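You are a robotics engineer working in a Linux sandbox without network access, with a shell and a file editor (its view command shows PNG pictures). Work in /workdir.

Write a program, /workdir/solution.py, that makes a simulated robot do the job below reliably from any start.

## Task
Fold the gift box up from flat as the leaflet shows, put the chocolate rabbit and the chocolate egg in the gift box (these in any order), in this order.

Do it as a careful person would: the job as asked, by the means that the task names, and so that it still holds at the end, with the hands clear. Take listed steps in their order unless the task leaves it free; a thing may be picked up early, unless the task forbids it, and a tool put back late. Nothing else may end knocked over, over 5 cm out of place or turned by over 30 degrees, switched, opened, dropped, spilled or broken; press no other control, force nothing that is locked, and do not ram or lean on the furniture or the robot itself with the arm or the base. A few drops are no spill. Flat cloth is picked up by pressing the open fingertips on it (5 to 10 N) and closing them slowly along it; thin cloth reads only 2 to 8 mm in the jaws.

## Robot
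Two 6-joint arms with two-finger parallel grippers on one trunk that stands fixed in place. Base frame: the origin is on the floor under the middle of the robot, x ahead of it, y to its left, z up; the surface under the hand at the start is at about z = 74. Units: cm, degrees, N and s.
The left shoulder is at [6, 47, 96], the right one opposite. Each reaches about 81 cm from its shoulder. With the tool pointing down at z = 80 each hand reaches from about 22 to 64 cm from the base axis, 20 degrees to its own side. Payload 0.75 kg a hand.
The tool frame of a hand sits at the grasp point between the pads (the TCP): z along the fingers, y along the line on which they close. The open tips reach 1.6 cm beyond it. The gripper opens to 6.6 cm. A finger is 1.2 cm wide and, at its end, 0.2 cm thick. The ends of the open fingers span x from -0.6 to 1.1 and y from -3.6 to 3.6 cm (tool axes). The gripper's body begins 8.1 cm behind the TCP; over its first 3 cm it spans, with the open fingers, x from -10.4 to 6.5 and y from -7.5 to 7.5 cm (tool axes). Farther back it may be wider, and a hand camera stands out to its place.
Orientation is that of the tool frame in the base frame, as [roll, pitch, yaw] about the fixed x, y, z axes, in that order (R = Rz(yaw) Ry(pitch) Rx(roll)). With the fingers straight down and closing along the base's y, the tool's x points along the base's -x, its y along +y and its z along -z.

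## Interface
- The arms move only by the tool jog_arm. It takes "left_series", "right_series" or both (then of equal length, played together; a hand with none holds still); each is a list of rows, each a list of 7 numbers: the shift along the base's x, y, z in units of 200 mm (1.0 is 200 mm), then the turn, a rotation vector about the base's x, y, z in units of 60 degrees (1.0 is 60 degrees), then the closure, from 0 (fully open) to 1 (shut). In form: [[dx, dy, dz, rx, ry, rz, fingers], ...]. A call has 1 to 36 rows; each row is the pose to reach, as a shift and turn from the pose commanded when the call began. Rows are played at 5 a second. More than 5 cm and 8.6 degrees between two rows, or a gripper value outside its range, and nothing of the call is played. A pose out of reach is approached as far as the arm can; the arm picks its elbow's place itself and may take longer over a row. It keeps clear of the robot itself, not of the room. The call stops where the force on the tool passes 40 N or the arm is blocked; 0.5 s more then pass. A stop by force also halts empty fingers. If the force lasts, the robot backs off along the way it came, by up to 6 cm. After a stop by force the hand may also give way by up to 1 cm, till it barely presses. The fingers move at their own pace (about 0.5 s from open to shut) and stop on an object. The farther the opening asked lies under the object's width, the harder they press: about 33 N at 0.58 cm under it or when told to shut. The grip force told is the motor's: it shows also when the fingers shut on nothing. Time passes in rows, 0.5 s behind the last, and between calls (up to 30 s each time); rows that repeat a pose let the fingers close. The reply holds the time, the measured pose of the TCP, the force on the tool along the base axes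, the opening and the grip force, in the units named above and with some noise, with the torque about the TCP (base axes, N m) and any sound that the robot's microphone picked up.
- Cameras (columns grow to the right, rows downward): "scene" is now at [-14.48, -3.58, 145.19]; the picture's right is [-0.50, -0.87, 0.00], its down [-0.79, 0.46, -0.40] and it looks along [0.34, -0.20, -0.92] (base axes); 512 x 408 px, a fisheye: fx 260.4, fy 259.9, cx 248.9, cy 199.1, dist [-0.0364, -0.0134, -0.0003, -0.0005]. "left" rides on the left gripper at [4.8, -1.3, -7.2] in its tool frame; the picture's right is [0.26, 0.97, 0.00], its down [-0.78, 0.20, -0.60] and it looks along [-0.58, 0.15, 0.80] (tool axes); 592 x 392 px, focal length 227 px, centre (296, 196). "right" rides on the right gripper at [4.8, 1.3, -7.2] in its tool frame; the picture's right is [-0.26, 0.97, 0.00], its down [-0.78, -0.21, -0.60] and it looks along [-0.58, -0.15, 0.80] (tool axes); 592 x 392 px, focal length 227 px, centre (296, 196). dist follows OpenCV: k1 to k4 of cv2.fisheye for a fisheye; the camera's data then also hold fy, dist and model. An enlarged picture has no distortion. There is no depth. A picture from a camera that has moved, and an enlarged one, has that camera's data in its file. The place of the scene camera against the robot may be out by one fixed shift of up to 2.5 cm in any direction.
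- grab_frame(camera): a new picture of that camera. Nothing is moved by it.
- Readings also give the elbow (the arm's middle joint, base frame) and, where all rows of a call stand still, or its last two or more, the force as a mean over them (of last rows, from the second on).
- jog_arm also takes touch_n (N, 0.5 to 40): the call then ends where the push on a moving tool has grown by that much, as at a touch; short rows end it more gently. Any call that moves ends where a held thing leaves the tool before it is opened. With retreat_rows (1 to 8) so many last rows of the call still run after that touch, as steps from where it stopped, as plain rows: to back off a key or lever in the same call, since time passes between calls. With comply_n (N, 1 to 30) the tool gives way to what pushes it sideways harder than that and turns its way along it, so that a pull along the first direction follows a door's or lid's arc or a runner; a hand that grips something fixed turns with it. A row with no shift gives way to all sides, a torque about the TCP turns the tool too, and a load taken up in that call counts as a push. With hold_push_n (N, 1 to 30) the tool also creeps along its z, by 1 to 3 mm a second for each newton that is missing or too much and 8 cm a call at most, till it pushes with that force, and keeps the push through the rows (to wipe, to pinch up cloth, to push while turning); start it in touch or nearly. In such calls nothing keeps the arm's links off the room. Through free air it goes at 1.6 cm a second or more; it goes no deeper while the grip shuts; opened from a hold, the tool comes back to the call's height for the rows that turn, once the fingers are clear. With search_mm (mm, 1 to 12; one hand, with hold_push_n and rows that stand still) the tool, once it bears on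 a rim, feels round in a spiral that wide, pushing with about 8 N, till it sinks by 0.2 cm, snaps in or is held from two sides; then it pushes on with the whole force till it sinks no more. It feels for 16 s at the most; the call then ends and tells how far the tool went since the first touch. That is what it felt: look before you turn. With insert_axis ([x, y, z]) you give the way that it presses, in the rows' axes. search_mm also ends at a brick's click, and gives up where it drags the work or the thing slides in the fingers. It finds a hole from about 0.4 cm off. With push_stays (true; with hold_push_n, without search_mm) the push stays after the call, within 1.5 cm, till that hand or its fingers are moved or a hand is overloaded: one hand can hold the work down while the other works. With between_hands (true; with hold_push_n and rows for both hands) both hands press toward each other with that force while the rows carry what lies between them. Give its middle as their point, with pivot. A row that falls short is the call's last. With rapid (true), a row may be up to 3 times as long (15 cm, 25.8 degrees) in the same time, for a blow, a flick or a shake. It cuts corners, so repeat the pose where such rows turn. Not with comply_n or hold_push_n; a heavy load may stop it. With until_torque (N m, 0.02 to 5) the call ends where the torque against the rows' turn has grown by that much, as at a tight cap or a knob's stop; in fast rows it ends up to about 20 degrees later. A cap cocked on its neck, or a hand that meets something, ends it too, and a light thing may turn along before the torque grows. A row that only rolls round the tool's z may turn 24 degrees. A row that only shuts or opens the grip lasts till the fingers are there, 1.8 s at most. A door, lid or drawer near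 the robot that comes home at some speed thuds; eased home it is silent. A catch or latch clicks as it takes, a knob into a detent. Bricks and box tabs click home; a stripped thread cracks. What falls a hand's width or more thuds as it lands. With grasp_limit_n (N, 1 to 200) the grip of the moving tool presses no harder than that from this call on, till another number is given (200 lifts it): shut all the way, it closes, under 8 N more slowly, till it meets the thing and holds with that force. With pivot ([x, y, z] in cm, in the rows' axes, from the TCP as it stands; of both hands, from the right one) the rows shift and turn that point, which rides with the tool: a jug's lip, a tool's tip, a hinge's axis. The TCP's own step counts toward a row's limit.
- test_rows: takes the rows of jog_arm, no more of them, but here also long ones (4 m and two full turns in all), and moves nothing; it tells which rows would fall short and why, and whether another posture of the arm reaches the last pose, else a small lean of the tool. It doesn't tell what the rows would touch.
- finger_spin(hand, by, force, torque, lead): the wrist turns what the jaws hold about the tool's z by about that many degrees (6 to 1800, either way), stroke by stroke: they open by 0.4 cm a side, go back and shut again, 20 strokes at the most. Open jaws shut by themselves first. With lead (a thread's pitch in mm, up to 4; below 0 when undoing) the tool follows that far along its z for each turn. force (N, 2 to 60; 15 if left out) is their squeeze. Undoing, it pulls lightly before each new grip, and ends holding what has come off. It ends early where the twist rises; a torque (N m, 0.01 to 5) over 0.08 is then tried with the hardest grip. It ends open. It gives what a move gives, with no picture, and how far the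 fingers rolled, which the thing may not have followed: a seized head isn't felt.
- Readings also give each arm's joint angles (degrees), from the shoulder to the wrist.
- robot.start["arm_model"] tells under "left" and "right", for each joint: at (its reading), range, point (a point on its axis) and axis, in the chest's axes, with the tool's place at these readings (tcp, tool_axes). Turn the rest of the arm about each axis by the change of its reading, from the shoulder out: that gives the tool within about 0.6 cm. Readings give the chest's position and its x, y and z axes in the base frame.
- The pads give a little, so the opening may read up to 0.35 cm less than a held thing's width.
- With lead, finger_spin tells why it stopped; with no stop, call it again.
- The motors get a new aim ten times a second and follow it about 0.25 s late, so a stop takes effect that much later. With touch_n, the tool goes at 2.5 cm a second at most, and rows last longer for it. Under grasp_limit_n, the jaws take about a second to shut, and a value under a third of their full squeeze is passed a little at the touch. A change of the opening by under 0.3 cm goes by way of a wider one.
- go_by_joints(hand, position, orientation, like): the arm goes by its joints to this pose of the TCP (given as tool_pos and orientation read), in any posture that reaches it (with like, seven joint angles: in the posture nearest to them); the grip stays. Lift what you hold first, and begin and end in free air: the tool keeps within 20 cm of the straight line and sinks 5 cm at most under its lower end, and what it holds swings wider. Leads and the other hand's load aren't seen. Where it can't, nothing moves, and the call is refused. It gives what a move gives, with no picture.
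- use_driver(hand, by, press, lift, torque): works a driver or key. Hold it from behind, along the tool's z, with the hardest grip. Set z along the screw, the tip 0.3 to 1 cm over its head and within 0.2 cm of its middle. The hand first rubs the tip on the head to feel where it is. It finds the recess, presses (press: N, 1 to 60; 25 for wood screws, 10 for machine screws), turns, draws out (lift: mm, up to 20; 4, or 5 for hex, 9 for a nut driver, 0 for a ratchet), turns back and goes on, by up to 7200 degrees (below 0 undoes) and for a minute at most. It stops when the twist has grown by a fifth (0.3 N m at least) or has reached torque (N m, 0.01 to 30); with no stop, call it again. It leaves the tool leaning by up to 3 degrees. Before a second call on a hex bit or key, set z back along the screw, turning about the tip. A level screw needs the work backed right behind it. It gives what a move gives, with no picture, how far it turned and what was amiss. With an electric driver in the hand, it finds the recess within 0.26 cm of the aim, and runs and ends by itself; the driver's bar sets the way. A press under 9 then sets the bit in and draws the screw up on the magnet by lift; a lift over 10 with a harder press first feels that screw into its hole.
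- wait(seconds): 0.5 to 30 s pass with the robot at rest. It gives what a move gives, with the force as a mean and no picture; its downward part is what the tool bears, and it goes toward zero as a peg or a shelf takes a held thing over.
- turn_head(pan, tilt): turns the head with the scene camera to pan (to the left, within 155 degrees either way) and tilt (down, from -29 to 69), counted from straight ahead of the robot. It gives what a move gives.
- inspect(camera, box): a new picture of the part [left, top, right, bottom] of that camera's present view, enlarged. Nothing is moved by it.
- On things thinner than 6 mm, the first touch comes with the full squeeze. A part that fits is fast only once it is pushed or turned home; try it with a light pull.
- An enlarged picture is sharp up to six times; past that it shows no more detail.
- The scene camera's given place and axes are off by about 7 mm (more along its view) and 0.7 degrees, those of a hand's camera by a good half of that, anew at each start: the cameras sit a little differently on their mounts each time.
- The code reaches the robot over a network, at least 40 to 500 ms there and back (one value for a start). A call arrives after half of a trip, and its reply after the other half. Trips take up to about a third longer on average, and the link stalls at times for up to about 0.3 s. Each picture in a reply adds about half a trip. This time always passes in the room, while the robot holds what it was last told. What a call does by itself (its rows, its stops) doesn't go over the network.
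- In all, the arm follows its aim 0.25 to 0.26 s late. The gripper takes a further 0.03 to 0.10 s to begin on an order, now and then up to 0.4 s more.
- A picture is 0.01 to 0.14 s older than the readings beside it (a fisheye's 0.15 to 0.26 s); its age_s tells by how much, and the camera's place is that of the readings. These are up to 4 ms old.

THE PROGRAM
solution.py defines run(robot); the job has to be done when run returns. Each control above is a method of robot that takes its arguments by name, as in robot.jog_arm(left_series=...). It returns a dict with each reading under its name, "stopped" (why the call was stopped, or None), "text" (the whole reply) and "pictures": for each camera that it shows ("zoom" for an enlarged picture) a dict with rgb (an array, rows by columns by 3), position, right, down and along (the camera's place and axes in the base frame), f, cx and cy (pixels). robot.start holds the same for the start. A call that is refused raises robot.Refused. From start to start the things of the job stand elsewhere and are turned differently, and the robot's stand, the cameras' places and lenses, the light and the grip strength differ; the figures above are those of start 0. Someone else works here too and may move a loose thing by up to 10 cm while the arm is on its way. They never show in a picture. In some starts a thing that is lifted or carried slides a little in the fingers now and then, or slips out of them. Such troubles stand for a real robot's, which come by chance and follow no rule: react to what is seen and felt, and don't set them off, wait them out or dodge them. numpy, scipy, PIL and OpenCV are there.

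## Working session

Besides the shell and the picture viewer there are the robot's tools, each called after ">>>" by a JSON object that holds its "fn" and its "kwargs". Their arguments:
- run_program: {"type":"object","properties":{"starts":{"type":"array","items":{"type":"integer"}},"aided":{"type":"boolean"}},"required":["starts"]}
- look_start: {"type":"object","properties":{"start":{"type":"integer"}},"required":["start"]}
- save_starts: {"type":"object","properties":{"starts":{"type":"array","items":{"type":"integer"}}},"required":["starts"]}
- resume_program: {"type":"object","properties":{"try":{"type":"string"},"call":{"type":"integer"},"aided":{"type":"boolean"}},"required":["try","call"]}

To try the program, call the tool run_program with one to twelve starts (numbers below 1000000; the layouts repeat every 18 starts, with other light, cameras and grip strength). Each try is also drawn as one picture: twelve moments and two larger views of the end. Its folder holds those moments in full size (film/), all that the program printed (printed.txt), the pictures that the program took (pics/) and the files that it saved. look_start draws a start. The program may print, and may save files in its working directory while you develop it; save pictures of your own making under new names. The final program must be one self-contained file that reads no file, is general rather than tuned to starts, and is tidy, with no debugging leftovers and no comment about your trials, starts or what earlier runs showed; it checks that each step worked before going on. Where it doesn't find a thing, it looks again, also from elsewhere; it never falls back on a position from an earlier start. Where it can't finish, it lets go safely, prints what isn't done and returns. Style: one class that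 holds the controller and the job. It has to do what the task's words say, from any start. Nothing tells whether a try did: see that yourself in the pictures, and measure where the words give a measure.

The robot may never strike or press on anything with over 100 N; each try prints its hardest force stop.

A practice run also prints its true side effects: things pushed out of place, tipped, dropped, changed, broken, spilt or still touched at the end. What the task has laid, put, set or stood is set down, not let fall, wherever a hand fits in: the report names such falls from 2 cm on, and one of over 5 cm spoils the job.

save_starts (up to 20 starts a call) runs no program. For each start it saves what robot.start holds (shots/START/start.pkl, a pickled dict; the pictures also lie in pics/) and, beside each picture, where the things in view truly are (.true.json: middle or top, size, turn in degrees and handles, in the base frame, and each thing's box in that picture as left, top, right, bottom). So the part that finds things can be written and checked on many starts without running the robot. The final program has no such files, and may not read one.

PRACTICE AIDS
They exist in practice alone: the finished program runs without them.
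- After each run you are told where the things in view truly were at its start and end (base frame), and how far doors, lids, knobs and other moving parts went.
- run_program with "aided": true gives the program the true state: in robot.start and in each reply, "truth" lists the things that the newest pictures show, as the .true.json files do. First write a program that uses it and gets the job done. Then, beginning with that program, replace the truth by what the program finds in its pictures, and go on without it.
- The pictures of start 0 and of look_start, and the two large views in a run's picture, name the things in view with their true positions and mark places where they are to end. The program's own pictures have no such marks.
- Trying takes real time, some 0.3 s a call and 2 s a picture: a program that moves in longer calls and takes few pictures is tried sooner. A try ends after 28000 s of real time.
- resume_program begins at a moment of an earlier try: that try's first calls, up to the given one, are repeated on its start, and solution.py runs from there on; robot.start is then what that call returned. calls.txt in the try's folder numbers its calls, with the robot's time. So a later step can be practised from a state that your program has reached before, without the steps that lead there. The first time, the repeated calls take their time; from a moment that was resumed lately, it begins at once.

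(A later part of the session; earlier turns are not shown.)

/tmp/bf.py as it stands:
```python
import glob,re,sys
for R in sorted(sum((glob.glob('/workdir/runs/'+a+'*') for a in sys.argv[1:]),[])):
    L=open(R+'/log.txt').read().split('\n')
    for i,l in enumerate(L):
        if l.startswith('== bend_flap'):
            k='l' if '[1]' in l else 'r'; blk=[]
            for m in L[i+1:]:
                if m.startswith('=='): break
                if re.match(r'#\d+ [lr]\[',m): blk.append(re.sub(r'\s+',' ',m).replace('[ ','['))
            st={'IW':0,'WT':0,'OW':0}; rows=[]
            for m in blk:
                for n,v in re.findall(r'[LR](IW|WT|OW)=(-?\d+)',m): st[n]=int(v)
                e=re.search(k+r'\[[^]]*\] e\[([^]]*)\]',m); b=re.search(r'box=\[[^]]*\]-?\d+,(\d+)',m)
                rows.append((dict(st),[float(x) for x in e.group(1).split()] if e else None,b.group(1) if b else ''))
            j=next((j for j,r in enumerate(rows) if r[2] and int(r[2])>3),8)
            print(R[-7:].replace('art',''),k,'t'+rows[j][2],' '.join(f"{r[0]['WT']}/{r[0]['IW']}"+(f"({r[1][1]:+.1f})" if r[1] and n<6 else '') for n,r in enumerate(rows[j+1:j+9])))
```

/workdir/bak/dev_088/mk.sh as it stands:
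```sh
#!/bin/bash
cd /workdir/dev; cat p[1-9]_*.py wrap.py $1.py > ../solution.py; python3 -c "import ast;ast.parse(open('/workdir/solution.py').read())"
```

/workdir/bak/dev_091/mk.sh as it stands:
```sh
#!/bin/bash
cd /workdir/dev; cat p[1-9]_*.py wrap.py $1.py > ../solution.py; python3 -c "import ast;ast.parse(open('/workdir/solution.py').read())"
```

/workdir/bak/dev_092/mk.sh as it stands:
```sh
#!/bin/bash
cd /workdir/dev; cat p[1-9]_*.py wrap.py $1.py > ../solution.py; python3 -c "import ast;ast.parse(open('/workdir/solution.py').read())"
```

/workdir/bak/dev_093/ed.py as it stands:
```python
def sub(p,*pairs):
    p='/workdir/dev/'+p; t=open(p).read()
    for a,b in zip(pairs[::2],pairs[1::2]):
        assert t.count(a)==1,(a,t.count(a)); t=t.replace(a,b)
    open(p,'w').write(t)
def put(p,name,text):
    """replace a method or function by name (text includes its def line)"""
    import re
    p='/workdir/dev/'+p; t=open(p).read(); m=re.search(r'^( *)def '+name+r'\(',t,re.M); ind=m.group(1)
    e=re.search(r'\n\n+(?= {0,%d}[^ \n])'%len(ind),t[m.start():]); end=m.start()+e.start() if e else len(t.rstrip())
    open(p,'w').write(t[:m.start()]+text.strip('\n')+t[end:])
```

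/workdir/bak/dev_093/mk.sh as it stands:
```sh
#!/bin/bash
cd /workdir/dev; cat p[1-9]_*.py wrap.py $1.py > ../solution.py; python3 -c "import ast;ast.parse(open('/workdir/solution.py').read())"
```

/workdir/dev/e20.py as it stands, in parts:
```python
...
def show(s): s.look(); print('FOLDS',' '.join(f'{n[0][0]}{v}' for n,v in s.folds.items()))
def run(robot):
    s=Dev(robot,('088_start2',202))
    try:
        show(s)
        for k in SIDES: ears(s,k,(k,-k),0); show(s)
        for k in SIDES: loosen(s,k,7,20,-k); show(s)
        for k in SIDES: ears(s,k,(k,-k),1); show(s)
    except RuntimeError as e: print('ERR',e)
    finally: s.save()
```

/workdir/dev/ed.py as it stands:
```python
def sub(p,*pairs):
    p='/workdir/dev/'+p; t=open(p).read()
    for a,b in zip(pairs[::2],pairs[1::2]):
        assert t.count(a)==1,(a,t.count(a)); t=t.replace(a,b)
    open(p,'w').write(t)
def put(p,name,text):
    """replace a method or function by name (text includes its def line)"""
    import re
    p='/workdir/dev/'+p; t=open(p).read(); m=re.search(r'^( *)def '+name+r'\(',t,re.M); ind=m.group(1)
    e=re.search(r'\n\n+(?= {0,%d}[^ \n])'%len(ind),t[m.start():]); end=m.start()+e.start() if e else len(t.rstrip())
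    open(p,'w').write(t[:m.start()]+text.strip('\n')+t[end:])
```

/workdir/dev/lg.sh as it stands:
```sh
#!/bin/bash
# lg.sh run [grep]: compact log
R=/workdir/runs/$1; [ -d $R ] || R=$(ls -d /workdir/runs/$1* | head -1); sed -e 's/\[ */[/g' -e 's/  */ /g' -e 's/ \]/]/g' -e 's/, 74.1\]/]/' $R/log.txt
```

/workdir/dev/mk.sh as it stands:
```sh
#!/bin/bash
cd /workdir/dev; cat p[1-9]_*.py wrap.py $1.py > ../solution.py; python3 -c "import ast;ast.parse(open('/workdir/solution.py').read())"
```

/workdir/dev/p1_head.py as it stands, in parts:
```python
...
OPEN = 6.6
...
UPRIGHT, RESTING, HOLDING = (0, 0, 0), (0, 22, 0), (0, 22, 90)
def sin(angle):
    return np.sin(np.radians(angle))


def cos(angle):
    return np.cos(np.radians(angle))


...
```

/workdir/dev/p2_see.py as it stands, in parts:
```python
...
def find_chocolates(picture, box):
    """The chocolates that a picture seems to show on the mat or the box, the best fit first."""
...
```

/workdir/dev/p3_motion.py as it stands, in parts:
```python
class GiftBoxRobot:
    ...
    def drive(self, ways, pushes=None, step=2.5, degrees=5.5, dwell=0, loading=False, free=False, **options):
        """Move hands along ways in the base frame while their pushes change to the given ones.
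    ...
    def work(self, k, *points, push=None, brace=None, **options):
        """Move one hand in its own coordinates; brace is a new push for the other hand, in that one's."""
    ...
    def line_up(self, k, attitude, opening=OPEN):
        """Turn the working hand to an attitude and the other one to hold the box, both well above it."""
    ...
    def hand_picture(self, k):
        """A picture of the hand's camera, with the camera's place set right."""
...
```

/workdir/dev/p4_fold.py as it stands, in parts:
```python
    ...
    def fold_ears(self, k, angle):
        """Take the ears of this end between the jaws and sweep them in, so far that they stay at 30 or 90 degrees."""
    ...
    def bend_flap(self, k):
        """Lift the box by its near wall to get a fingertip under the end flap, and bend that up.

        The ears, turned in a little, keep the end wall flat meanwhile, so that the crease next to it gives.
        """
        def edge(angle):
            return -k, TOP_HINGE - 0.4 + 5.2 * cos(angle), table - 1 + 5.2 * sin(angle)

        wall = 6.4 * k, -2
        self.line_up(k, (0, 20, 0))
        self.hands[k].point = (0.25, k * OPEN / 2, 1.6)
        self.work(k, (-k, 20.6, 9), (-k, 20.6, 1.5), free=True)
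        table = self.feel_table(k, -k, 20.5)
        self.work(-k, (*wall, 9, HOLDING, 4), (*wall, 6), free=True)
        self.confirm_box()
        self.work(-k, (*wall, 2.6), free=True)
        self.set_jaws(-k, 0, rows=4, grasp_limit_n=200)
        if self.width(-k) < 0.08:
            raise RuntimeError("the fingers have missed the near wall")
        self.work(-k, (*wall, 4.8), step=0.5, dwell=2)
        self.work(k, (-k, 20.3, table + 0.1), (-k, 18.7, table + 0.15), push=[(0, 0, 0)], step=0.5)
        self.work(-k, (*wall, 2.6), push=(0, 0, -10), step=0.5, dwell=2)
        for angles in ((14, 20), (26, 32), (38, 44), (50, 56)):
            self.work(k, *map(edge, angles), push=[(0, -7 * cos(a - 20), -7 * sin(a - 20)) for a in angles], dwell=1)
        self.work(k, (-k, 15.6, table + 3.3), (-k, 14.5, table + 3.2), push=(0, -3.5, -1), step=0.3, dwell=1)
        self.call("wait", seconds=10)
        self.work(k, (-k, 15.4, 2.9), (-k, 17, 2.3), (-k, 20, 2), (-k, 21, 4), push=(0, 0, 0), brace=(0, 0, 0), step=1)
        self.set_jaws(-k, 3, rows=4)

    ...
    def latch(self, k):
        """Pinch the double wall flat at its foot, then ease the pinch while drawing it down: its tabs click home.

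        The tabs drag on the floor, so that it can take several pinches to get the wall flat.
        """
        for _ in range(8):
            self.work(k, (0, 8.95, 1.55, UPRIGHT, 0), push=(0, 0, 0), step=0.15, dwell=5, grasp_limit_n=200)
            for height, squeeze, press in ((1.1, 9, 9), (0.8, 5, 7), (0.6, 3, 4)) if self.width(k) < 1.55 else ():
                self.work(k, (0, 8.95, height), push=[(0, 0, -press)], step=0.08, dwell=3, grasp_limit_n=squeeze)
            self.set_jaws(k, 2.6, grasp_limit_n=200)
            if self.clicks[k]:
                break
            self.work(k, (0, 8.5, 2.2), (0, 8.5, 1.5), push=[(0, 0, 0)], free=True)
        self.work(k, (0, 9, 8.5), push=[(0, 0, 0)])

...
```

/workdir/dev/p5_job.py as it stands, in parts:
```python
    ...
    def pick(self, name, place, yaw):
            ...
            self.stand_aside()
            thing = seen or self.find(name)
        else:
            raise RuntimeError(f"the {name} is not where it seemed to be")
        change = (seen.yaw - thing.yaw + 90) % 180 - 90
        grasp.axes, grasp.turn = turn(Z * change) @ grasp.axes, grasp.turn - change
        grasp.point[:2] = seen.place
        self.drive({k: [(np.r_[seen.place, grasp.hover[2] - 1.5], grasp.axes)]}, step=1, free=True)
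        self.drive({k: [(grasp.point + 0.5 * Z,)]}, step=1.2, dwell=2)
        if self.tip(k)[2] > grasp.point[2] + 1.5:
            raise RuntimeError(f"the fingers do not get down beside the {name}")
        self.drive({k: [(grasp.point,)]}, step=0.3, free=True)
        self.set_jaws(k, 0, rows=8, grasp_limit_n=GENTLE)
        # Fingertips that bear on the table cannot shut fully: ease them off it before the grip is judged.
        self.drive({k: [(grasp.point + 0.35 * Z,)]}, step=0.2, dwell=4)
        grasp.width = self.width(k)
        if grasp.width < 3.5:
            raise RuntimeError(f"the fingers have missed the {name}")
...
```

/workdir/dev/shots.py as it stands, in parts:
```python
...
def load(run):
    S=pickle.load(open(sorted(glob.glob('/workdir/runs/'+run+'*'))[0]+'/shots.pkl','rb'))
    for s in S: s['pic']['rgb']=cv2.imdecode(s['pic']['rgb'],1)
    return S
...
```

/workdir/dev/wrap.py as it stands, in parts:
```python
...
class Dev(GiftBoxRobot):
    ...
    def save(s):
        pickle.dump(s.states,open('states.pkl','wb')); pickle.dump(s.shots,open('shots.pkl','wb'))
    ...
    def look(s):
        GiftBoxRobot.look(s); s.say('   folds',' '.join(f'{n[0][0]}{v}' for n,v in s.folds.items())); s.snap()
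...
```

```bash
cd /workdir/dev; python3 - <<'E'
from ed import *
sub('p4_fold.py',
'''        self.line_up(k, (0, 20, 0))
        self.hands[k].point = (0.25, k * OPEN / 2, 1.6)
        self.work(k, (-k, 20.6, 9)''','''        self.line_up(k, (0, 25, 0))
        self.hands[k].point = (0.25, k * OPEN / 2, 1.6)
        self.work(k, (-k, 20.6, 9)''',
'''        self.work(-k, (*wall, 2.6), push=(0, 0, -10), step=0.5, dwell=2)
        for angles in ((14, 20), (26, 32), (38, 44), (50, 56)):
            self.work(k, *map(edge, angles), push=[(0, -7 * cos(a - 20), -7 * sin(a - 20)) for a in angles], dwell=1)
''','''        self.work(k, (-k, 18.5, table + 0.2), push=(0, -4, 0), dwell=1)
        self.work(-k, (*wall, 2.6), push=(0, -3, -10), step=0.5, dwell=2)
        for angles in ((17, 22), (27, 32), (38, 44), (50, 56)):
            self.work(k, *map(edge, angles), push=[(0, -4 * cos(a - 35), -4 * sin(a - 35)) for a in angles], dwell=1)
''')
open('wrap.py','a').write('''
def resumed(robot,*cands):
    def far(c):
        st=pickle.load(open(sorted(glob.glob(f'/workdir/runs/{c[0]}*'))[0]+'/states.pkl','rb')); r=pickle.loads(st[max(k for k in st if k<=c[1])])['reading']
        return abs(r['clock']-robot.start['clock'])/20+sum(np.abs(np.subtract(r[n+'_tool_pos'],robot.start[n+'_tool_pos'])).sum() for n in('left','right'))
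    c=min(cands,key=far); print(c,round(far(c),1)); return Dev(robot,resume=c)
''')
open('e21.py','w').write('''
def run(robot):
    s=resumed(robot,('093_start104',222),('093_start94',N94),('092_start76',N76),('092_start79',238),('092_start73',273))
    try:
        s.look(); s.bend_flap(1); s.look(); s.fold_ears(-1,30); s.look(); s.bend_flap(-1); s.look()
    finally: s.save()
''')
E
grep -h "== bend_flap\[1\]" ../runs/093_start94/log.txt ../runs/092_start76/log.txt; cd ..; dev/lg.sh 093_start94 | grep -B9 -A2 "ERR pick" | cut -c1-130;  dev/lg.sh 093_start98 | grep -B4 -A1 "passed its limit" | cut -c1-130 | head -7
```

```text
== bend_flap[1] #243
== bend_flap[1] #268
== bend_flap[1] #243
== pick['egg'] #551
 grasp -1 [0. -0.] spin -20 turn -70 score 1.2
#552 r[-0.6 40.4 8.3] e[0.1 0.3 -0.2] F7 w6.6
#553 egg r0 [36.3 -38.9] y248 m0.04 true [37.0, -39.8] -19.0
#554 r[-0.3 39.8 6.9] e[0.2 -0.2 -0.1] F6 w6.6 egg=[39.9, -34.5, 75.5]-19,0
#555 r[-0.4 39.8 1.8] e[0.1 -0.2 -0.] F7 w6.6
#556 r[-0.4 39.9 1.4] e[0.1 -0.1 0.1] F9 w6.6
#557 r[-0.3 40. 1.1] e[0.2 0. -0.2] F4 w0.0
#558 r[-0.5 39.9 2.] e[0. -0.1 0.3] F11 w0.0
ERR pick the fingers have missed the egg
ERR stow the fingers have missed the egg
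== back_off[] #558
#447 l[-0.1 8.4 1.8] e[-0.1 -0.1 0.3] F9 w2.6 RIW=57
#448 l[-0.1 8.4 1.8] e[-0.1 -0.6 0.3] F23 w2.0 RIW=62
#449 l[0. 8.6 1.8] e[0. -0.3 0.2] F18 w2.7 RIW=60
#450 l[-0. 8.4 1.5] e[-0. -0.1 -0.] F12 w2.7
 STOP stopped in row 2 (right hand): the force on the tool passed its limit at 40 N (the readings are from after the stop); the co
#451 l[-0. 8.3 1.5] e[0. 0. 0.] F6 w2.1
ERR latch stopped in row 2 (right hand): the force on the tool passed its limit at 40 N (the readings are from after the stop); th
```

```bash
cd /workdir/dev; python3 - <<'E'
from ed import *
sub('p4_fold.py',
'''        for _ in range(8):
            self.work(k, (0, 8.95, 1.55, UPRIGHT, 0), push=(0, 0, 0), step=0.15, dwell=5, grasp_limit_n=200)
''','''        for _ in range(8):
            self.work(k, (0, 8.95, 1.55, UPRIGHT, 0), push=(0, 0, 0), brace=(0, 0, -12), step=0.15, dwell=5,
                      grasp_limit_n=200)
''')
sub('p5_job.py',
'''        self.drive({k: [(grasp.point + 0.5 * Z,)]}, step=1.2, dwell=2)
''','''        gaps = [np.linalg.norm(now.place - seen.place) for now in find_chocolates(self.hand_picture(k), self.middle)
                if now.name == name]
        if min(gaps, default=0) > 2:
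            raise RuntimeError(f"the {name} has moved")
        self.drive({k: [(grasp.point + 0.5 * Z,)]}, step=1.2, dwell=2, touch_n=12)
''')
sub('e21.py','N94','243','N76','243')
E
./mk.sh e21
```

```text
(no output)
```

>>> {"fn": "resume_program", "kwargs": {"try": "093_start104", "call": 222, "aided": true}}

```text
start 104: the program ran to its end; ended at 561 s after 76 calls; force stops 0; side effects: none; picture: runs/094_start104/film.png
truly, at the start (base frame, cm): gift box middle [43.8, -4.4, 74.1], turned 83.0 degrees; chocolate rabbit middle [27.4, 16.7, 77.9], turned 79.0 degrees; gift box inside top [43.4, -4.4, 74.3], turned 83.0 degrees; chocolate egg middle [37.5, -36.8, 75.5], turned -167.0 degrees; gift box left inner wall middle [41.6, -21.5, 74.1], turned to 0.0 degrees (shut 90.0, open 0.0); gift box left back ear middle [34.0, -14.9, 74.1], turned to 0.0 degrees (shut 90.0, open 0.0); gift box left wall top middle [42.0, -18.8, 74.1], turned to 0.0 degrees (shut 90.0, open 0.0); gift box left outer wall middle [42.3, -16.1, 74.1], turned to 0.0 degrees (shut 90.0, open 0.0); gift box right back ear middle [37.0, 8.2, 74.1], turned to 0.0 degrees (shut 90.0, open 0.0); gift box left front ear middle [50.7, -17.1, 74.1], turned to 0.0 degrees (shut 90.0, open 0.0); gift box back wall middle [35.3, -3.3, 74.1], turned to 0.0 degrees (shut 90.0, open 0.0); gift box right outer wall middle [45.3, 7.2, 74.1], turned to 0.0 degrees (shut 90.0, open 0.0); gift box right wall top middle [45.7, 9.9, 74.1], turned to 0.0 degrees (shut 90.0, open 0.0); gift box right inner wall middle [46.0, 12.6, 74.1], turned to 0.0 degrees (shut 90.0, open 0.0); gift box front wall middle [52.3, -5.5, 74.1], turned to 0.0 degrees (shut 90.0, open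 0.0); gift box right front ear middle [53.7, 6.1, 74.1], turned to 0.0 degrees (shut 90.0, open 0.0)
truly, at the end (base frame, cm): gift box middle [35.2, 0.9, 74.1], turned 87.0 degrees; chocolate rabbit middle [37.0, 41.2, 77.9], turned 77.0 degrees; gift box inside top [34.8, 0.9, 74.3], turned 87.0 degrees; chocolate egg middle [37.5, -36.8, 75.5], turned -167.0 degrees; gift box left inner wall middle [34.4, -15.4, 76.3], turned to 1.4 degrees (shut 90.0, open 0.0); gift box left front ear middle [39.4, -10.5, 76.5], turned to 35.1 degrees (shut 90.0, open 0.0); gift box right inner wall middle [35.9, 17.3, 76.2], turned to 1.3 degrees (shut 90.0, open 0.0); gift box left wall top middle [34.5, -13.5, 74.5], turned to 40.9 degrees (shut 90.0, open 0.0); gift box left back ear middle [29.9, -10.1, 76.5], turned to 34.6 degrees (shut 90.0, open 0.0); gift box left outer wall middle [34.6, -10.8, 74.2], turned to 1.1 degrees (shut 90.0, open 0.0); gift box right wall top middle [35.8, 15.3, 74.4], turned to 39.8 degrees (shut 90.0, open 0.0); gift box right front ear middle [40.7, 12.0, 76.5], turned to 29.1 degrees (shut 90.0, open 0.0); gift box right back ear middle [31.0, 12.3, 76.5], turned to 36.2 degrees (shut 90.0, open 0.0); gift box right outer wall middle [35.7, 12.6, 74.2], turned to 0.7 degrees (shut 90.0, open 0.0); gift box front wall middle [41.5, 0.6, 76.6], turned to 85.4 degrees (shut 90.0, open 0.0); gift box back wall middle [28.9, 1.2, 76.6], turned to 87.4 degrees (shut 90.0, open 0.0)
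truly, parts that move: gift box left inner wall turns from 90 (shut) to 0 (open) degrees: 0 at the start, 0 to 14 on the way, 1.4 at the end; gift box left back ear turns from 90 (shut) to 0 (open) degrees: 0 at the start, -28.3 to 67.8 on the way, 34.6 at the end; gift box left wall top turns from 90 (shut) to 0 (open) degrees: 0 at the start, 0 to 72.9 on the way, 40.9 at the end; gift box left outer wall turns from 90 (shut) to 0 (open) degrees: 0 at the start, -0.1 to 5 on the way, 1.1 at the end; gift box right back ear turns from 90 (shut) to 0 (open) degrees: 0 at the start, -28.3 to 71 on the way, 36.2 at the end; gift box left front ear turns from 90 (shut) to 0 (open) degrees: 0 at the start, -36.6 to 68.5 on the way, 35.1 at the end; gift box back wall turns from 90 (shut) to 0 (open) degrees: 0 at the start, 0 to 146.7 on the way, 87.4 at the end; gift box right outer wall turns from 90 (shut) to 0 (open) degrees: 0 at the start, -0.1 to 4.2 on the way, 0.7 at the end
('093_start104', 222) 0.5
```

>>> {"fn": "resume_program", "kwargs": {"try": "093_start94", "call": 243, "aided": true}}

```text
start 94: the program ran to its end; ended at 576 s after 76 calls; force stops 0; side effects: none; picture: runs/095_start94/film.png
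truly, at the start (base frame, cm): gift box middle [32.4, -12.6, 74.1], turned -84.0 degrees; chocolate rabbit middle [29.6, 19.2, 77.9], turned 104.0 degrees; gift box inside top [32.8, -12.6, 74.3], turned -84.0 degrees; chocolate egg middle [32.8, -35.3, 75.5], turned -23.0 degrees; gift box left wall top middle [30.8, 1.8, 74.1], turned to 0.0 degrees (shut 90.0, open 0.0); gift box left inner wall middle [30.5, 4.4, 74.1], turned to 0.0 degrees (shut 90.0, open 0.0); gift box left back ear middle [39.5, -0.1, 74.1], turned to 0.0 degrees (shut 90.0, open 0.0); gift box left outer wall middle [31.1, -0.9, 74.1], turned to 0.0 degrees (shut 90.0, open 0.0); leaflet middle [57.3, -1.2, 87.3], turned -92.0 degrees; gift box right inner wall middle [34.3, -29.7, 74.1], turned to 0.0 degrees (shut 90.0, open 0.0); gift box left front ear middle [22.7, -1.9, 74.1], turned to 0.0 degrees (shut 90.0, open 0.0); gift box right wall top middle [34.0, -27.0, 74.1], turned to 0.0 degrees (shut 90.0, open 0.0); gift box back wall middle [40.9, -11.7, 74.1], turned to -0.0 degrees (shut 90.0, open 0.0); gift box right back ear middle [42.1, -23.3, 74.1], turned to 0.0 degrees (shut 90.0, open 0.0); gift box right outer wall middle [33.7, -24.3, 74.1], turned to 0.0 degrees (shut 90.0, open 0.0); gift box front wall middle [23.9, -13.6, 74.1], turned to 0.0 degrees (shut 90.0, open 0.0)
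truly, at the end (base frame, cm): gift box middle [35.4, 1.3, 74.1], turned -90.0 degrees; chocolate rabbit middle [36.5, 41.2, 77.9], turned 104.0 degrees; gift box inside top [35.8, 1.3, 74.3], turned -90.0 degrees; chocolate egg middle [37.0, -39.7, 75.5], turned -19.0 degrees; gift box right inner wall middle [35.5, -15.0, 76.3], turned to 1.4 degrees (shut 90.0, open 0.0); gift box left inner wall middle [35.3, 17.7, 76.2], turned to 1.3 degrees (shut 90.0, open 0.0); gift box right back ear middle [40.3, -9.9, 76.5], turned to 34.3 degrees (shut 90.0, open 0.0); gift box right wall top middle [35.5, -13.1, 74.5], turned to 41.2 degrees (shut 90.0, open 0.0); gift box right front ear middle [30.8, -9.8, 76.5], turned to 37.8 degrees (shut 90.0, open 0.0); gift box right outer wall middle [35.4, -10.5, 74.2], turned to 1.1 degrees (shut 90.0, open 0.0); gift box left wall top middle [35.3, 15.7, 74.4], turned to 39.0 degrees (shut 90.0, open 0.0); gift box left back ear middle [40.4, 12.7, 76.5], turned to 29.0 degrees (shut 90.0, open 0.0); gift box left front ear middle [30.6, 12.5, 76.5], turned to 32.8 degrees (shut 90.0, open 0.0); gift box left outer wall middle [35.3, 13.0, 74.2], turned to 0.8 degrees (shut 90.0, open 0.0); gift box back wall middle [41.7, 1.3, 76.6], turned to 85.3 degrees (shut 90.0, open 0.0); gift box front wall middle [29.1, 1.3, 76.6], turned to 87.7 degrees (shut 90.0, open 0.0)
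truly, parts that move: gift box left wall top turns from 90 (shut) to 0 (open) degrees: 0 at the start, 0 to 70.1 on the way, 39 at the end; gift box left inner wall turns from 90 (shut) to 0 (open) degrees: 0 at the start, 0 to 13.9 on the way, 1.3 at the end; gift box left back ear turns from 90 (shut) to 0 (open) degrees: 0 at the start, -31.4 to 58.6 on the way, 29 at the end; gift box left outer wall turns from 90 (shut) to 0 (open) degrees: 0 at the start, -0.1 to 3.7 on the way, 0.8 at the end; gift box right inner wall turns from 90 (shut) to 0 (open) degrees: 0 at the start, -0.1 to 13.4 on the way, 1.4 at the end; gift box left front ear turns from 90 (shut) to 0 (open) degrees: 0 at the start, -29.9 to 65.8 on the way, 32.8 at the end; gift box right wall top turns from 90 (shut) to 0 (open) degrees: 0 at the start, -0.2 to 73.6 on the way, 41.2 at the end; gift box back wall turns from 90 (shut) to 0 (open) degrees: -0 at the start, -0 to 147.5 on the way, 85.3 at the end
('093_start94', 243) 0.2
```

```bash
cd /workdir; ls runs | tail -2; python3 /tmp/bf.py 094 095
```

```text
094_start104
095_start94
t104 l t10 0/0(-0.1) 0/0(-0.1) 6/5 10/9(-0.5) 15/13(-0.4) 25/13(-0.2) 36/13 67/11
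t104 r t11 0/0(+0.0) 0/0(+0.0) 4/4 10/9(-0.5) 14/12(-0.3) 23/14(-0.1) 38/14 68/11
st94 l t12 0/0(-0.0) 0/0(-0.1) 5/4 10/9(-0.4) 14/12(-0.3) 23/14(-0.1) 38/14 64/10
st94 r t10 0/0(+0.1) 0/0(+0.1) 5/4 11/10(-0.6) 16/13(-0.5) 27/13(-0.4) 39/13 68/10
```

```bash
cd /workdir
cd dev; awk 'length>120{print FILENAME": "FNR": "length}' p[1-5]_*.py; ./mk.sh e14; cp -r /workdir/dev /workdir/bak/dev_096
```

```text
(no output)
```

>>> {"fn": "run_program", "kwargs": {"starts": [110,114,117,120,121,122,124,112,116,111,113,115], "aided": true}}

```text
start 110: the program ran to its end; ended at 1137 s after 572 calls; force stops 0; side effects: none; picture: runs/096_start110/film.png
truly, at the start (base frame, cm): gift box middle [33.8, 4.1, 74.1], turned 114.0 degrees; chocolate rabbit middle [46.3, 24.8, 77.9], turned -32.0 degrees; gift box inside top [33.4, 4.0, 74.3], turned 114.0 degrees; chocolate egg middle [31.7, -37.2, 75.5], turned -152.0 degrees; gift box left back ear middle [30.9, -10.0, 74.1], turned to 0.0 degrees (shut 90.0, open 0.0); gift box left outer wall middle [38.6, -6.6, 74.1], turned to 0.0 degrees (shut 90.0, open 0.0); gift box left wall top middle [39.7, -9.1, 74.1], turned to 0.0 degrees (shut 90.0, open 0.0); gift box left inner wall middle [40.8, -11.5, 74.1], turned to 0.0 degrees (shut 90.0, open 0.0); gift box back wall middle [26.0, 0.6, 74.1], turned to 0.0 degrees (shut 90.0, open 0.0); gift box left front ear middle [46.3, -3.1, 74.1], turned to 0.0 degrees (shut 90.0, open 0.0); gift box front wall middle [41.6, 7.7, 74.1], turned to 0.0 degrees (shut 90.0, open 0.0); gift box right outer wall middle [29.0, 14.9, 74.1], turned to 0.0 degrees (shut 90.0, open 0.0); gift box right wall top middle [27.9, 17.4, 74.1], turned to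 0.0 degrees (shut 90.0, open 0.0); gift box right back ear middle [21.3, 11.3, 74.1], turned to 0.0 degrees (shut 90.0, open 0.0); gift box right inner wall middle [26.8, 19.8, 74.1], turned to 0.0 degrees (shut 90.0, open 0.0); gift box right front ear middle [36.7, 18.3, 74.1], turned to 0.0 degrees (shut 90.0, open 0.0)
truly, at the end (base frame, cm): gift box middle [35.3, 1.5, 74.1], turned 89.0 degrees; chocolate rabbit middle [36.0, 6.9, 78.2], turned 0.0 degrees; gift box inside top [34.9, 1.5, 74.3], turned 89.0 degrees; chocolate egg middle [35.2, -1.8, 75.8], turned -91.0 degrees; gift box right wall top middle [35.4, 10.5, 79.0], turned to 81.5 degrees (shut 90.0, open 0.0); gift box right outer wall middle [35.4, 10.8, 76.6], turned to 89.4 degrees (shut 90.0, open 0.0); gift box left wall top middle [35.2, -7.5, 79.0], turned to 80.5 degrees (shut 90.0, open 0.0); gift box right inner wall middle [35.4, 10.1, 76.7], turned to 97.5 degrees (shut 90.0, open 0.0); gift box left outer wall middle [35.2, -7.9, 76.6], turned to 89.5 degrees (shut 90.0, open 0.0); gift box left inner wall middle [35.2, -7.2, 76.7], turned to 98.5 degrees (shut 90.0, open 0.0)
truly, parts that move: gift box left back ear turns from 90 (shut) to 0 (open) degrees: 0 at the start, -60.5 to 160.3 on the way, 89.5 at the end; gift box left outer wall turns from 90 (shut) to 0 (open) degrees: 0 at the start, -0.1 to 90.5 on the way, 89.5 at the end; gift box left wall top turns from 90 (shut) to 0 (open) degrees: 0 at the start, 0 to 154.8 on the way, 80.5 at the end; gift box left inner wall turns from 90 (shut) to 0 (open) degrees: 0 at the start, -4.1 to 109 on the way, 98.5 at the end; gift box back wall turns from 90 (shut) to 0 (open) degrees: 0 at the start, 0 to 155.1 on the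 way, 90.5 at the end; gift box left front ear turns from 90 (shut) to 0 (open) degrees: 0 at the start, -47.3 to 168.4 on the way, 89.5 at the end; gift box front wall turns from 90 (shut) to 0 (open) degrees: 0 at the start, 0 to 151.5 on the way, 86.8 at the end; gift box right outer wall turns from 90 (shut) to 0 (open) degrees: 0 at the start, -0.1 to 91.1 on the way, 89.4 at the end
Done: the box is folded and latched, and both chocolates are in it.

start 114: the program ran to its end; ended at 1039 s after 568 calls; force stops 0; side effects: none; picture: runs/096_start114/film.png
truly, at the start (base frame, cm): gift box middle [45.7, -3.2, 74.1], turned -76.0 degrees; chocolate rabbit middle [53.3, 25.8, 77.9], turned 38.0 degrees; gift box inside top [46.1, -3.1, 74.3], turned -76.0 degrees; chocolate egg middle [43.3, -30.4, 75.5], turned -151.0 degrees; boxwood ball middle [44.5, 88.0, 78.6], turned -90.0 degrees; boxwood ball middle [49.7, 88.0, 78.6], turned -90.0 degrees; boxwood ball middle [54.9, 88.0, 78.6], turned -90.0 degrees; wooden egg middle [35.3, 85.0, 76.4], turned -90.0 degrees; wooden carrot middle [44.5, 94.0, 78.5], turned -90.0 degrees; wooden carrot middle [49.7, 94.0, 78.5], turned -90.0 degrees; boxwood ball middle [60.1, 88.0, 78.6], turned -90.0 degrees; wooden egg middle [35.3, 92.0, 76.4], turned -90.0 degrees; gift box right front ear middle [40.3, -16.5, 74.1], turned to 0.0 degrees (shut 90.0, open 0.0); pick block middle [52.3, 91.0, 75.3], turned -90.0 degrees; gift box front wall middle [37.4, -5.2, 74.1], turned to 0.0 degrees (shut 90.0, open 0.0); gift box right outer wall middle [48.5, -14.6, 74.1], turned to 0.0 degrees (shut 90.0, open 0.0)
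truly, at the end (base frame, cm): gift box middle [35.7, 1.0, 74.1], turned -90.0 degrees; chocolate rabbit middle [35.2, 4.4, 78.2], turned 7.0 degrees; gift box inside top [36.1, 1.0, 74.3], turned -90.0 degrees; chocolate egg middle [35.6, -2.7, 75.8], turned -89.0 degrees; gift box left wall top middle [35.7, 10.1, 79.0], turned to 83.4 degrees (shut 90.0, open 0.0); gift box left outer wall middle [35.7, 10.4, 76.6], turned to 89.4 degrees (shut 90.0, open 0.0); gift box left inner wall middle [35.7, 9.7, 76.7], turned to 95.7 degrees (shut 90.0, open 0.0); gift box right wall top middle [35.7, -8.0, 79.0], turned to 82.7 degrees (shut 90.0, open 0.0); gift box right outer wall middle [35.7, -8.3, 76.6], turned to 89.4 degrees (shut 90.0, open 0.0); gift box right inner wall middle [35.7, -7.6, 76.7], turned to 96.3 degrees (shut 90.0, open 0.0)
truly, parts that move: gift box right front ear turns from 90 (shut) to 0 (open) degrees: 0 at the start, -32.1 to 162.6 on the way, 89.5 at the end; gift box front wall turns from 90 (shut) to 0 (open) degrees: 0 at the start, 0 to 147.6 on the way, 87.2 at the end; gift box right outer wall turns from 90 (shut) to 0 (open) degrees: 0 at the start, -0.1 to 90.5 on the way, 89.4 at the end; gift box right inner wall turns from 90 (shut) to 0 (open) degrees: 0 at the start, -1.1 to 109.5 on the way, 96.3 at the end; gift box left inner wall turns from 90 (shut) to 0 (open) degrees: 0 at the start, -1.9 to 108.4 on the way, 95.7 at the end; gift box right wall top turns from 90 (shut) to 0 (open) degrees: 0 at the start, 0 to 154.4 on the way, 82.7 at the end; gift box left wall top turns from 90 (shut) to 0 (open) degrees: 0 at the start, 0 to 157.1 on the way, 83.4 at the end; gift box left outer wall turns from 90 (shut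) to 0 (open) degrees: 0 at the start, -0.2 to 90.9 on the way, 89.4 at the end
Done: the box is folded and latched, and both chocolates are in it.

start 117: the program ran to its end; ended at 1736 s after 780 calls; force stops 5, the hardest at 46 N; side effects: none; picture: runs/096_start117/film.png
truly, at the start (base frame, cm): gift box middle [39.5, -16.0, 74.1], turned 85.0 degrees; chocolate rabbit middle [39.0, 18.4, 77.9], turned 144.0 degrees; gift box inside top [39.1, -15.9, 74.3], turned 85.0 degrees; chocolate egg middle [59.6, -42.6, 75.5], turned -170.0 degrees; gift box left outer wall middle [38.5, -27.7, 74.1], turned to 0.0 degrees (shut 90.0, open 0.0); gift box left wall top middle [38.2, -30.4, 74.1], turned to 0.0 degrees (shut 90.0, open 0.0); gift box left inner wall middle [38.0, -33.1, 74.1], turned to 0.0 degrees (shut 90.0, open 0.0); gift box right inner wall middle [41.0, 1.1, 74.1], turned to 0.0 degrees (shut 90.0, open 0.0); gift box left back ear middle [30.1, -26.9, 74.1], turned to 0.0 degrees (shut 90.0, open 0.0); gift box right wall top middle [40.7, -1.5, 74.1], turned to 0.0 degrees (shut 90.0, open 0.0); gift box right back ear middle [32.1, -3.6, 74.1], turned to 0.0 degrees (shut 90.0, open 0.0); gift box right outer wall middle [40.5, -4.3, 74.1], turned to 0.0 degrees (shut 90.0, open 0.0); gift box left front ear middle [46.9, -28.3, 74.1], turned to 0.0 degrees (shut 90.0, open 0.0); gift box back wall middle [30.9, -15.2, 74.1], turned to 0.0 degrees (shut 90.0, open 0.0); gift box front wall middle [48.0, -16.7, 74.1], turned to 0.0 degrees (shut 90.0, open 0.0); gift box right front ear middle [48.9, -5.1, 74.1], turned to 0.0 degrees (shut 90.0, open 0.0)
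truly, at the end (base frame, cm): gift box middle [36.5, 3.1, 74.1], turned 93.0 degrees; chocolate rabbit middle [36.2, 7.0, 78.2], turned -177.0 degrees; gift box inside top [36.1, 3.1, 74.3], turned 93.0 degrees; chocolate egg middle [36.9, 0.3, 75.8], turned -84.0 degrees; gift box right wall top middle [36.0, 12.1, 78.9], turned to 94.9 degrees (shut 90.0, open 0.0); gift box right outer wall middle [36.0, 12.5, 76.6], turned to 89.4 degrees (shut 90.0, open 0.0); gift box right inner wall middle [36.1, 11.7, 76.5], turned to 84.2 degrees (shut 90.0, open 0.0); gift box left wall top middle [37.0, -5.9, 79.0], turned to 82.8 degrees (shut 90.0, open 0.0); gift box left outer wall middle [37.1, -6.2, 76.6], turned to 89.4 degrees (shut 90.0, open 0.0); gift box left inner wall middle [37.0, -5.5, 76.7], turned to 96.2 degrees (shut 90.0, open 0.0); gift box back wall middle [30.3, 2.8, 76.6], turned to 87.9 degrees (shut 90.0, open 0.0)
truly, parts that move: gift box left outer wall turns from 90 (shut) to 0 (open) degrees: 0 at the start, -0.3 to 90.8 on the way, 89.4 at the end; gift box left wall top turns from 90 (shut) to 0 (open) degrees: 0 at the start, 0 to 132 on the way, 82.8 at the end; gift box left inner wall turns from 90 (shut) to 0 (open) degrees: 0 at the start, -13.1 to 107.3 on the way, 96.2 at the end; gift box right inner wall turns from 90 (shut) to 0 (open) degrees: 0 at the start, -1.3 to 108.7 on the way, 84.2 at the end; gift box left back ear turns from 90 (shut) to 0 (open) degrees: 0 at the start, -27.9 to 170.9 on the way, 89.5 at the end; gift box right wall top turns from 90 (shut) to 0 (open) degrees: 0 at the start, 0 to 156 on the way, 94.9 at the end; gift box right back ear turns from 90 (shut) to 0 (open) degrees: 0 at the start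, -27.9 to 160.5 on the way, 89.5 at the end; gift box right outer wall turns from 90 (shut) to 0 (open) degrees: 0 at the start, -0.1 to 90.6 on the way, 89.4 at the end
trying again: stopped in row 2 (right hand): the force on the tool passed its limit at 40 N (the readings are from after the stop); the commanded pose is now the measured one
trying again: stopped in row 3 (right hand): the force on the tool passed its limit at 40 N (the readings are from after the stop); the commanded pose is now the measured one
trying again: stopped in row 4 (right hand): the force on the tool passed its limit at 40 N (the readings are from after the stop); the commanded pose is now the measured one
trying again: stopped in row 4 (right hand): the force on the tool passed its limit at 40 N (the readings are from after the stop); the commanded pose is now the measured one
trying again: stopped in row 2 (right hand): the force on the tool passed its limit at 46 N (the readings are from after the stop); the commanded pose is now the measured one
Done: the box is folded and latched, and both chocolates are in it.

start 120: the program ran to its end; ended at 1127 s after 589 calls; force stops 0; side effects: none; picture: runs/096_start120/film.png
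truly, at the start (base frame, cm): gift box middle [31.0, -7.8, 74.1], turned 45.0 degrees; chocolate rabbit middle [37.8, 23.1, 77.9], turned -14.0 degrees; gift box inside top [30.8, -7.6, 74.3], turned 45.0 degrees; chocolate egg middle [22.0, -33.0, 75.5], turned -137.0 degrees; gift box left front ear middle [28.7, -22.1, 74.1], turned to 0.0 degrees (shut 90.0, open 0.0); gift box front wall middle [37.1, -13.9, 74.1], turned to 0.0 degrees (shut 90.0, open 0.0); gift box left outer wall middle [22.7, -16.1, 74.1], turned to 0.0 degrees (shut 90.0, open 0.0); gift box right back ear middle [33.4, 6.4, 74.1], turned to 0.0 degrees (shut 90.0, open 0.0); gift box back wall middle [25.0, -1.8, 74.1], turned to 0.0 degrees (shut 90.0, open 0.0); gift box right outer wall middle [39.4, 0.5, 74.1], turned to 0.0 degrees (shut 90.0, open 0.0); gift box right wall top middle [41.3, 2.4, 74.1], turned to 0.0 degrees (shut 90.0, open 0.0); gift box right inner wall middle [43.2, 4.3, 74.1], turned to 0.0 degrees (shut 90.0, open 0.0); gift box right front ear middle [45.3, -5.6, 74.1], turned to 0.0 degrees (shut 90.0, open 0.0); leaflet middle [58.1, 6.2, 87.3], turned -82.0 degrees
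truly, at the end (base frame, cm): gift box middle [35.9, 1.6, 74.1], turned 89.0 degrees; chocolate rabbit middle [36.0, 5.7, 78.2], turned -5.0 degrees; gift box inside top [35.5, 1.6, 74.3], turned 89.0 degrees; chocolate egg middle [35.2, -1.9, 75.8], turned -90.0 degrees; gift box right wall top middle [36.1, 10.6, 79.0], turned to 84.2 degrees (shut 90.0, open 0.0); gift box right outer wall middle [36.1, 10.9, 76.6], turned to 89.4 degrees (shut 90.0, open 0.0); gift box right back ear middle [32.5, 10.6, 76.6], turned to 89.5 degrees (shut 90.0, open 0.0); gift box right inner wall middle [36.1, 10.2, 76.7], turned to 94.9 degrees (shut 90.0, open 0.0); gift box left wall top middle [35.8, -7.5, 79.0], turned to 83.0 degrees (shut 90.0, open 0.0); gift box left outer wall middle [35.8, -7.8, 76.6], turned to 89.4 degrees (shut 90.0, open 0.0); gift box left back ear middle [32.2, -7.4, 76.6], turned to 89.5 degrees (shut 90.0, open 0.0); gift box left inner wall middle [35.8, -7.1, 76.7], turned to 96.1 degrees (shut 90.0, open 0.0); glue stick middle [66.8, -53.5, 78.8], turned -70.0 degrees
truly, parts that move: gift box left front ear turns from 90 (shut) to 0 (open) degrees: 0 at the start, -50.5 to 164.1 on the way, 89.5 at the end; gift box front wall turns from 90 (shut) to 0 (open) degrees: 0 at the start, 0 to 152.3 on the way, 87.4 at the end; gift box left outer wall turns from 90 (shut) to 0 (open) degrees: 0 at the start, -0.3 to 90.5 on the way, 89.4 at the end; gift box right back ear turns from 90 (shut) to 0 (open) degrees: 0 at the start, -26.7 to 166.5 on the way, 89.5 at the end; gift box back wall turns from 90 (shut) to 0 (open) degrees: 0 at the start, 0 to 145.6 on the way, 86.7 at the end; gift box right outer wall turns from 90 (shut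) to 0 (open) degrees: 0 at the start, -0.2 to 91.3 on the way, 89.4 at the end; gift box right wall top turns from 90 (shut) to 0 (open) degrees: 0 at the start, -0.3 to 155.5 on the way, 84.2 at the end; gift box right inner wall turns from 90 (shut) to 0 (open) degrees: 0 at the start, -0.5 to 107.1 on the way, 94.9 at the end
Done: the box is folded and latched, and both chocolates are in it.

start 121: the program ran to its end; ended at 1115 s after 582 calls; force stops 0; side effects: none; picture: runs/096_start121/film.png
truly, at the start (base frame, cm): gift box middle [38.3, -1.2, 74.1], turned -69.0 degrees; chocolate rabbit middle [45.8, 30.7, 77.9], turned -167.0 degrees; gift box inside top [38.7, -1.0, 74.3], turned -69.0 degrees; chocolate egg middle [47.4, -25.8, 75.5], turned 107.0 degrees; gift box right front ear middle [34.6, -15.1, 74.1], turned to 0.0 degrees (shut 90.0, open 0.0); gift box left inner wall middle [32.2, 14.9, 74.1], turned to 0.0 degrees (shut 90.0, open 0.0); gift box left wall top middle [33.2, 12.4, 74.1], turned to 0.0 degrees (shut 90.0, open 0.0); gift box front wall middle [30.3, -4.2, 74.1], turned to 0.0 degrees (shut 90.0, open 0.0); gift box left outer wall middle [34.1, 9.8, 74.1], turned to 0.0 degrees (shut 90.0, open 0.0); gift box right outer wall middle [42.5, -12.1, 74.1], turned to 0.0 degrees (shut 90.0, open 0.0); gift box right wall top middle [43.5, -14.7, 74.1], turned to 0.0 degrees (shut 90.0, open 0.0); gift box left back ear middle [42.0, 12.8, 74.1], turned to 0.0 degrees (shut 90.0, open 0.0); gift box left front ear middle [26.3, 6.7, 74.1], turned to 0.0 degrees (shut 90.0, open 0.0); gift box right inner wall middle [44.5, -17.2, 74.1], turned to 0.0 degrees (shut 90.0, open 0.0); gift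 box right back ear middle [50.4, -9.1, 74.1], turned to -0.0 degrees (shut 90.0, open 0.0); gift box back wall middle [46.3, 1.9, 74.1], turned to 0.0 degrees (shut 90.0, open 0.0)
truly, at the end (base frame, cm): gift box middle [35.7, 1.7, 74.1], turned -92.0 degrees; chocolate rabbit middle [35.7, 5.6, 78.2], turned 178.0 degrees; gift box inside top [36.1, 1.7, 74.3], turned -92.0 degrees; chocolate egg middle [35.2, -2.0, 75.8], turned 91.0 degrees; gift box left wall top middle [35.9, 10.8, 79.0], turned to 83.9 degrees (shut 90.0, open 0.0); gift box left outer wall middle [35.9, 11.1, 76.6], turned to 89.4 degrees (shut 90.0, open 0.0); gift box left front ear middle [32.3, 10.8, 76.6], turned to 89.5 degrees (shut 90.0, open 0.0); gift box left inner wall middle [35.9, 10.4, 76.7], turned to 95.2 degrees (shut 90.0, open 0.0); gift box right wall top middle [35.4, -7.3, 79.0], turned to 82.6 degrees (shut 90.0, open 0.0); gift box right outer wall middle [35.4, -7.6, 76.6], turned to 89.4 degrees (shut 90.0, open 0.0); gift box right front ear middle [31.9, -7.2, 76.6], turned to 89.5 degrees (shut 90.0, open 0.0); gift box right inner wall middle [35.5, -6.9, 76.7], turned to 96.5 degrees (shut 90.0, open 0.0); gift box right back ear middle [39.0, -7.4, 76.5], turned to 89.5 degrees (shut 90.0, open 0.0)
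truly, parts that move: gift box right front ear turns from 90 (shut) to 0 (open) degrees: 0 at the start, -29.3 to 162.6 on the way, 89.5 at the end; gift box left inner wall turns from 90 (shut) to 0 (open) degrees: 0 at the start, -1 to 110.1 on the way, 95.2 at the end; gift box left wall top turns from 90 (shut) to 0 (open) degrees: 0 at the start, 0 to 153.8 on the way, 83.9 at the end; gift box front wall turns from 90 (shut) to 0 (open) degrees: 0 at the start, 0 to 147 on the way, 87 at the end; gift box left outer wall turns from 90 (shut) to 0 (open) degrees: 0 at the start, -0.1 to 90.8 on the way, 89.4 at the end; gift box right outer wall turns from 90 (shut) to 0 (open) degrees: 0 at the start, -0.2 to 90.5 on the way, 89.4 at the end; gift box right wall top turns from 90 (shut) to 0 (open) degrees: 0 at the start, 0 to 157.4 on the way, 82.6 at the end; gift box left back ear turns from 90 (shut) to 0 (open) degrees: 0 at the start, -69.3 to 168.5 on the way, 89.5 at the end
Done: the box is folded and latched, and both chocolates are in it.

start 122: the program ran to its end; ended at 1085 s after 554 calls; force stops 0; side effects: none; picture: runs/096_start122/film.png
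truly, at the start (base frame, cm): gift box middle [43.8, -4.4, 74.1], turned 83.0 degrees; chocolate rabbit middle [27.4, 16.7, 77.9], turned 79.0 degrees; gift box inside top [43.4, -4.4, 74.3], turned 83.0 degrees; chocolate egg middle [37.5, -36.8, 75.5], turned -167.0 degrees; gift box right back ear middle [37.0, 8.2, 74.1], turned to 0.0 degrees (shut 90.0, open 0.0); gift box right outer wall middle [45.3, 7.2, 74.1], turned to 0.0 degrees (shut 90.0, open 0.0); gift box right wall top middle [45.7, 9.9, 74.1], turned to 0.0 degrees (shut 90.0, open 0.0); gift box right inner wall middle [46.0, 12.6, 74.1], turned to 0.0 degrees (shut 90.0, open 0.0); gift box back wall middle [35.3, -3.3, 74.1], turned to 0.0 degrees (shut 90.0, open 0.0); gift box left inner wall middle [41.6, -21.5, 74.1], turned to 0.0 degrees (shut 90.0, open 0.0); gift box left wall top middle [42.0, -18.8, 74.1], turned to 0.0 degrees (shut 90.0, open 0.0); gift box left back ear middle [34.0, -14.9, 74.1], turned to 0.0 degrees (shut 90.0, open 0.0); gift box left outer wall middle [42.3, -16.1, 74.1], turned to 0.0 degrees (shut 90.0, open 0.0); gift box right front ear middle [53.7, 6.1, 74.1], turned to 0.0 degrees (shut 90.0, open 0.0); gift box left front ear middle [50.7, -17.1, 74.1], turned to 0.0 degrees (shut 90.0, open 0.0); gift box front wall middle [52.3, -5.5, 74.1], turned to 0.0 degrees (shut 90.0, open 0.0)
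truly, at the end (base frame, cm): gift box middle [36.5, 0.4, 74.1], turned 85.0 degrees; chocolate rabbit middle [37.4, 4.0, 78.2], turned -18.0 degrees; gift box inside top [36.1, 0.4, 74.3], turned 85.0 degrees; chocolate egg middle [35.9, -3.0, 75.8], turned -96.0 degrees; gift box left wall top middle [35.8, -8.6, 79.0], turned to 83.0 degrees (shut 90.0, open 0.0); gift box right wall top middle [37.2, 9.4, 79.0], turned to 82.7 degrees (shut 90.0, open 0.0); gift box left outer wall middle [35.8, -9.0, 76.6], turned to 89.4 degrees (shut 90.0, open 0.0); gift box right back ear middle [33.7, 9.6, 76.6], turned to 89.5 degrees (shut 90.0, open 0.0); gift box right outer wall middle [37.3, 9.7, 76.6], turned to 89.4 degrees (shut 90.0, open 0.0); gift box left back ear middle [32.2, -8.3, 76.6], turned to 89.5 degrees (shut 90.0, open 0.0); gift box left inner wall middle [35.8, -8.2, 76.7], turned to 96.1 degrees (shut 90.0, open 0.0); gift box right inner wall middle [37.2, 9.0, 76.7], turned to 96.3 degrees (shut 90.0, open 0.0)
truly, parts that move: gift box right back ear turns from 90 (shut) to 0 (open) degrees: 0 at the start, -38.1 to 166.8 on the way, 89.5 at the end; gift box right outer wall turns from 90 (shut) to 0 (open) degrees: 0 at the start, -0.1 to 90.7 on the way, 89.4 at the end; gift box right wall top turns from 90 (shut) to 0 (open) degrees: 0 at the start, 0 to 151.4 on the way, 82.7 at the end; gift box right inner wall turns from 90 (shut) to 0 (open) degrees: 0 at the start, -0.9 to 109.5 on the way, 96.3 at the end; gift box back wall turns from 90 (shut) to 0 (open) degrees: 0 at the start, 0 to 148.9 on the way, 87 at the end; gift box left inner wall turns from 90 (shut) to 0 (open) degrees: 0 at the start, -5.7 to 108.8 on the way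, 96.1 at the end; gift box left wall top turns from 90 (shut) to 0 (open) degrees: 0 at the start, 0 to 156.3 on the way, 83 at the end; gift box left back ear turns from 90 (shut) to 0 (open) degrees: 0 at the start, -38.1 to 162.6 on the way, 89.5 at the end
Done: the box is folded and latched, and both chocolates are in it.

start 124: the program ran to its end; ended at 1029 s after 552 calls; force stops 0; side effects: none; picture: runs/096_start124/film.png
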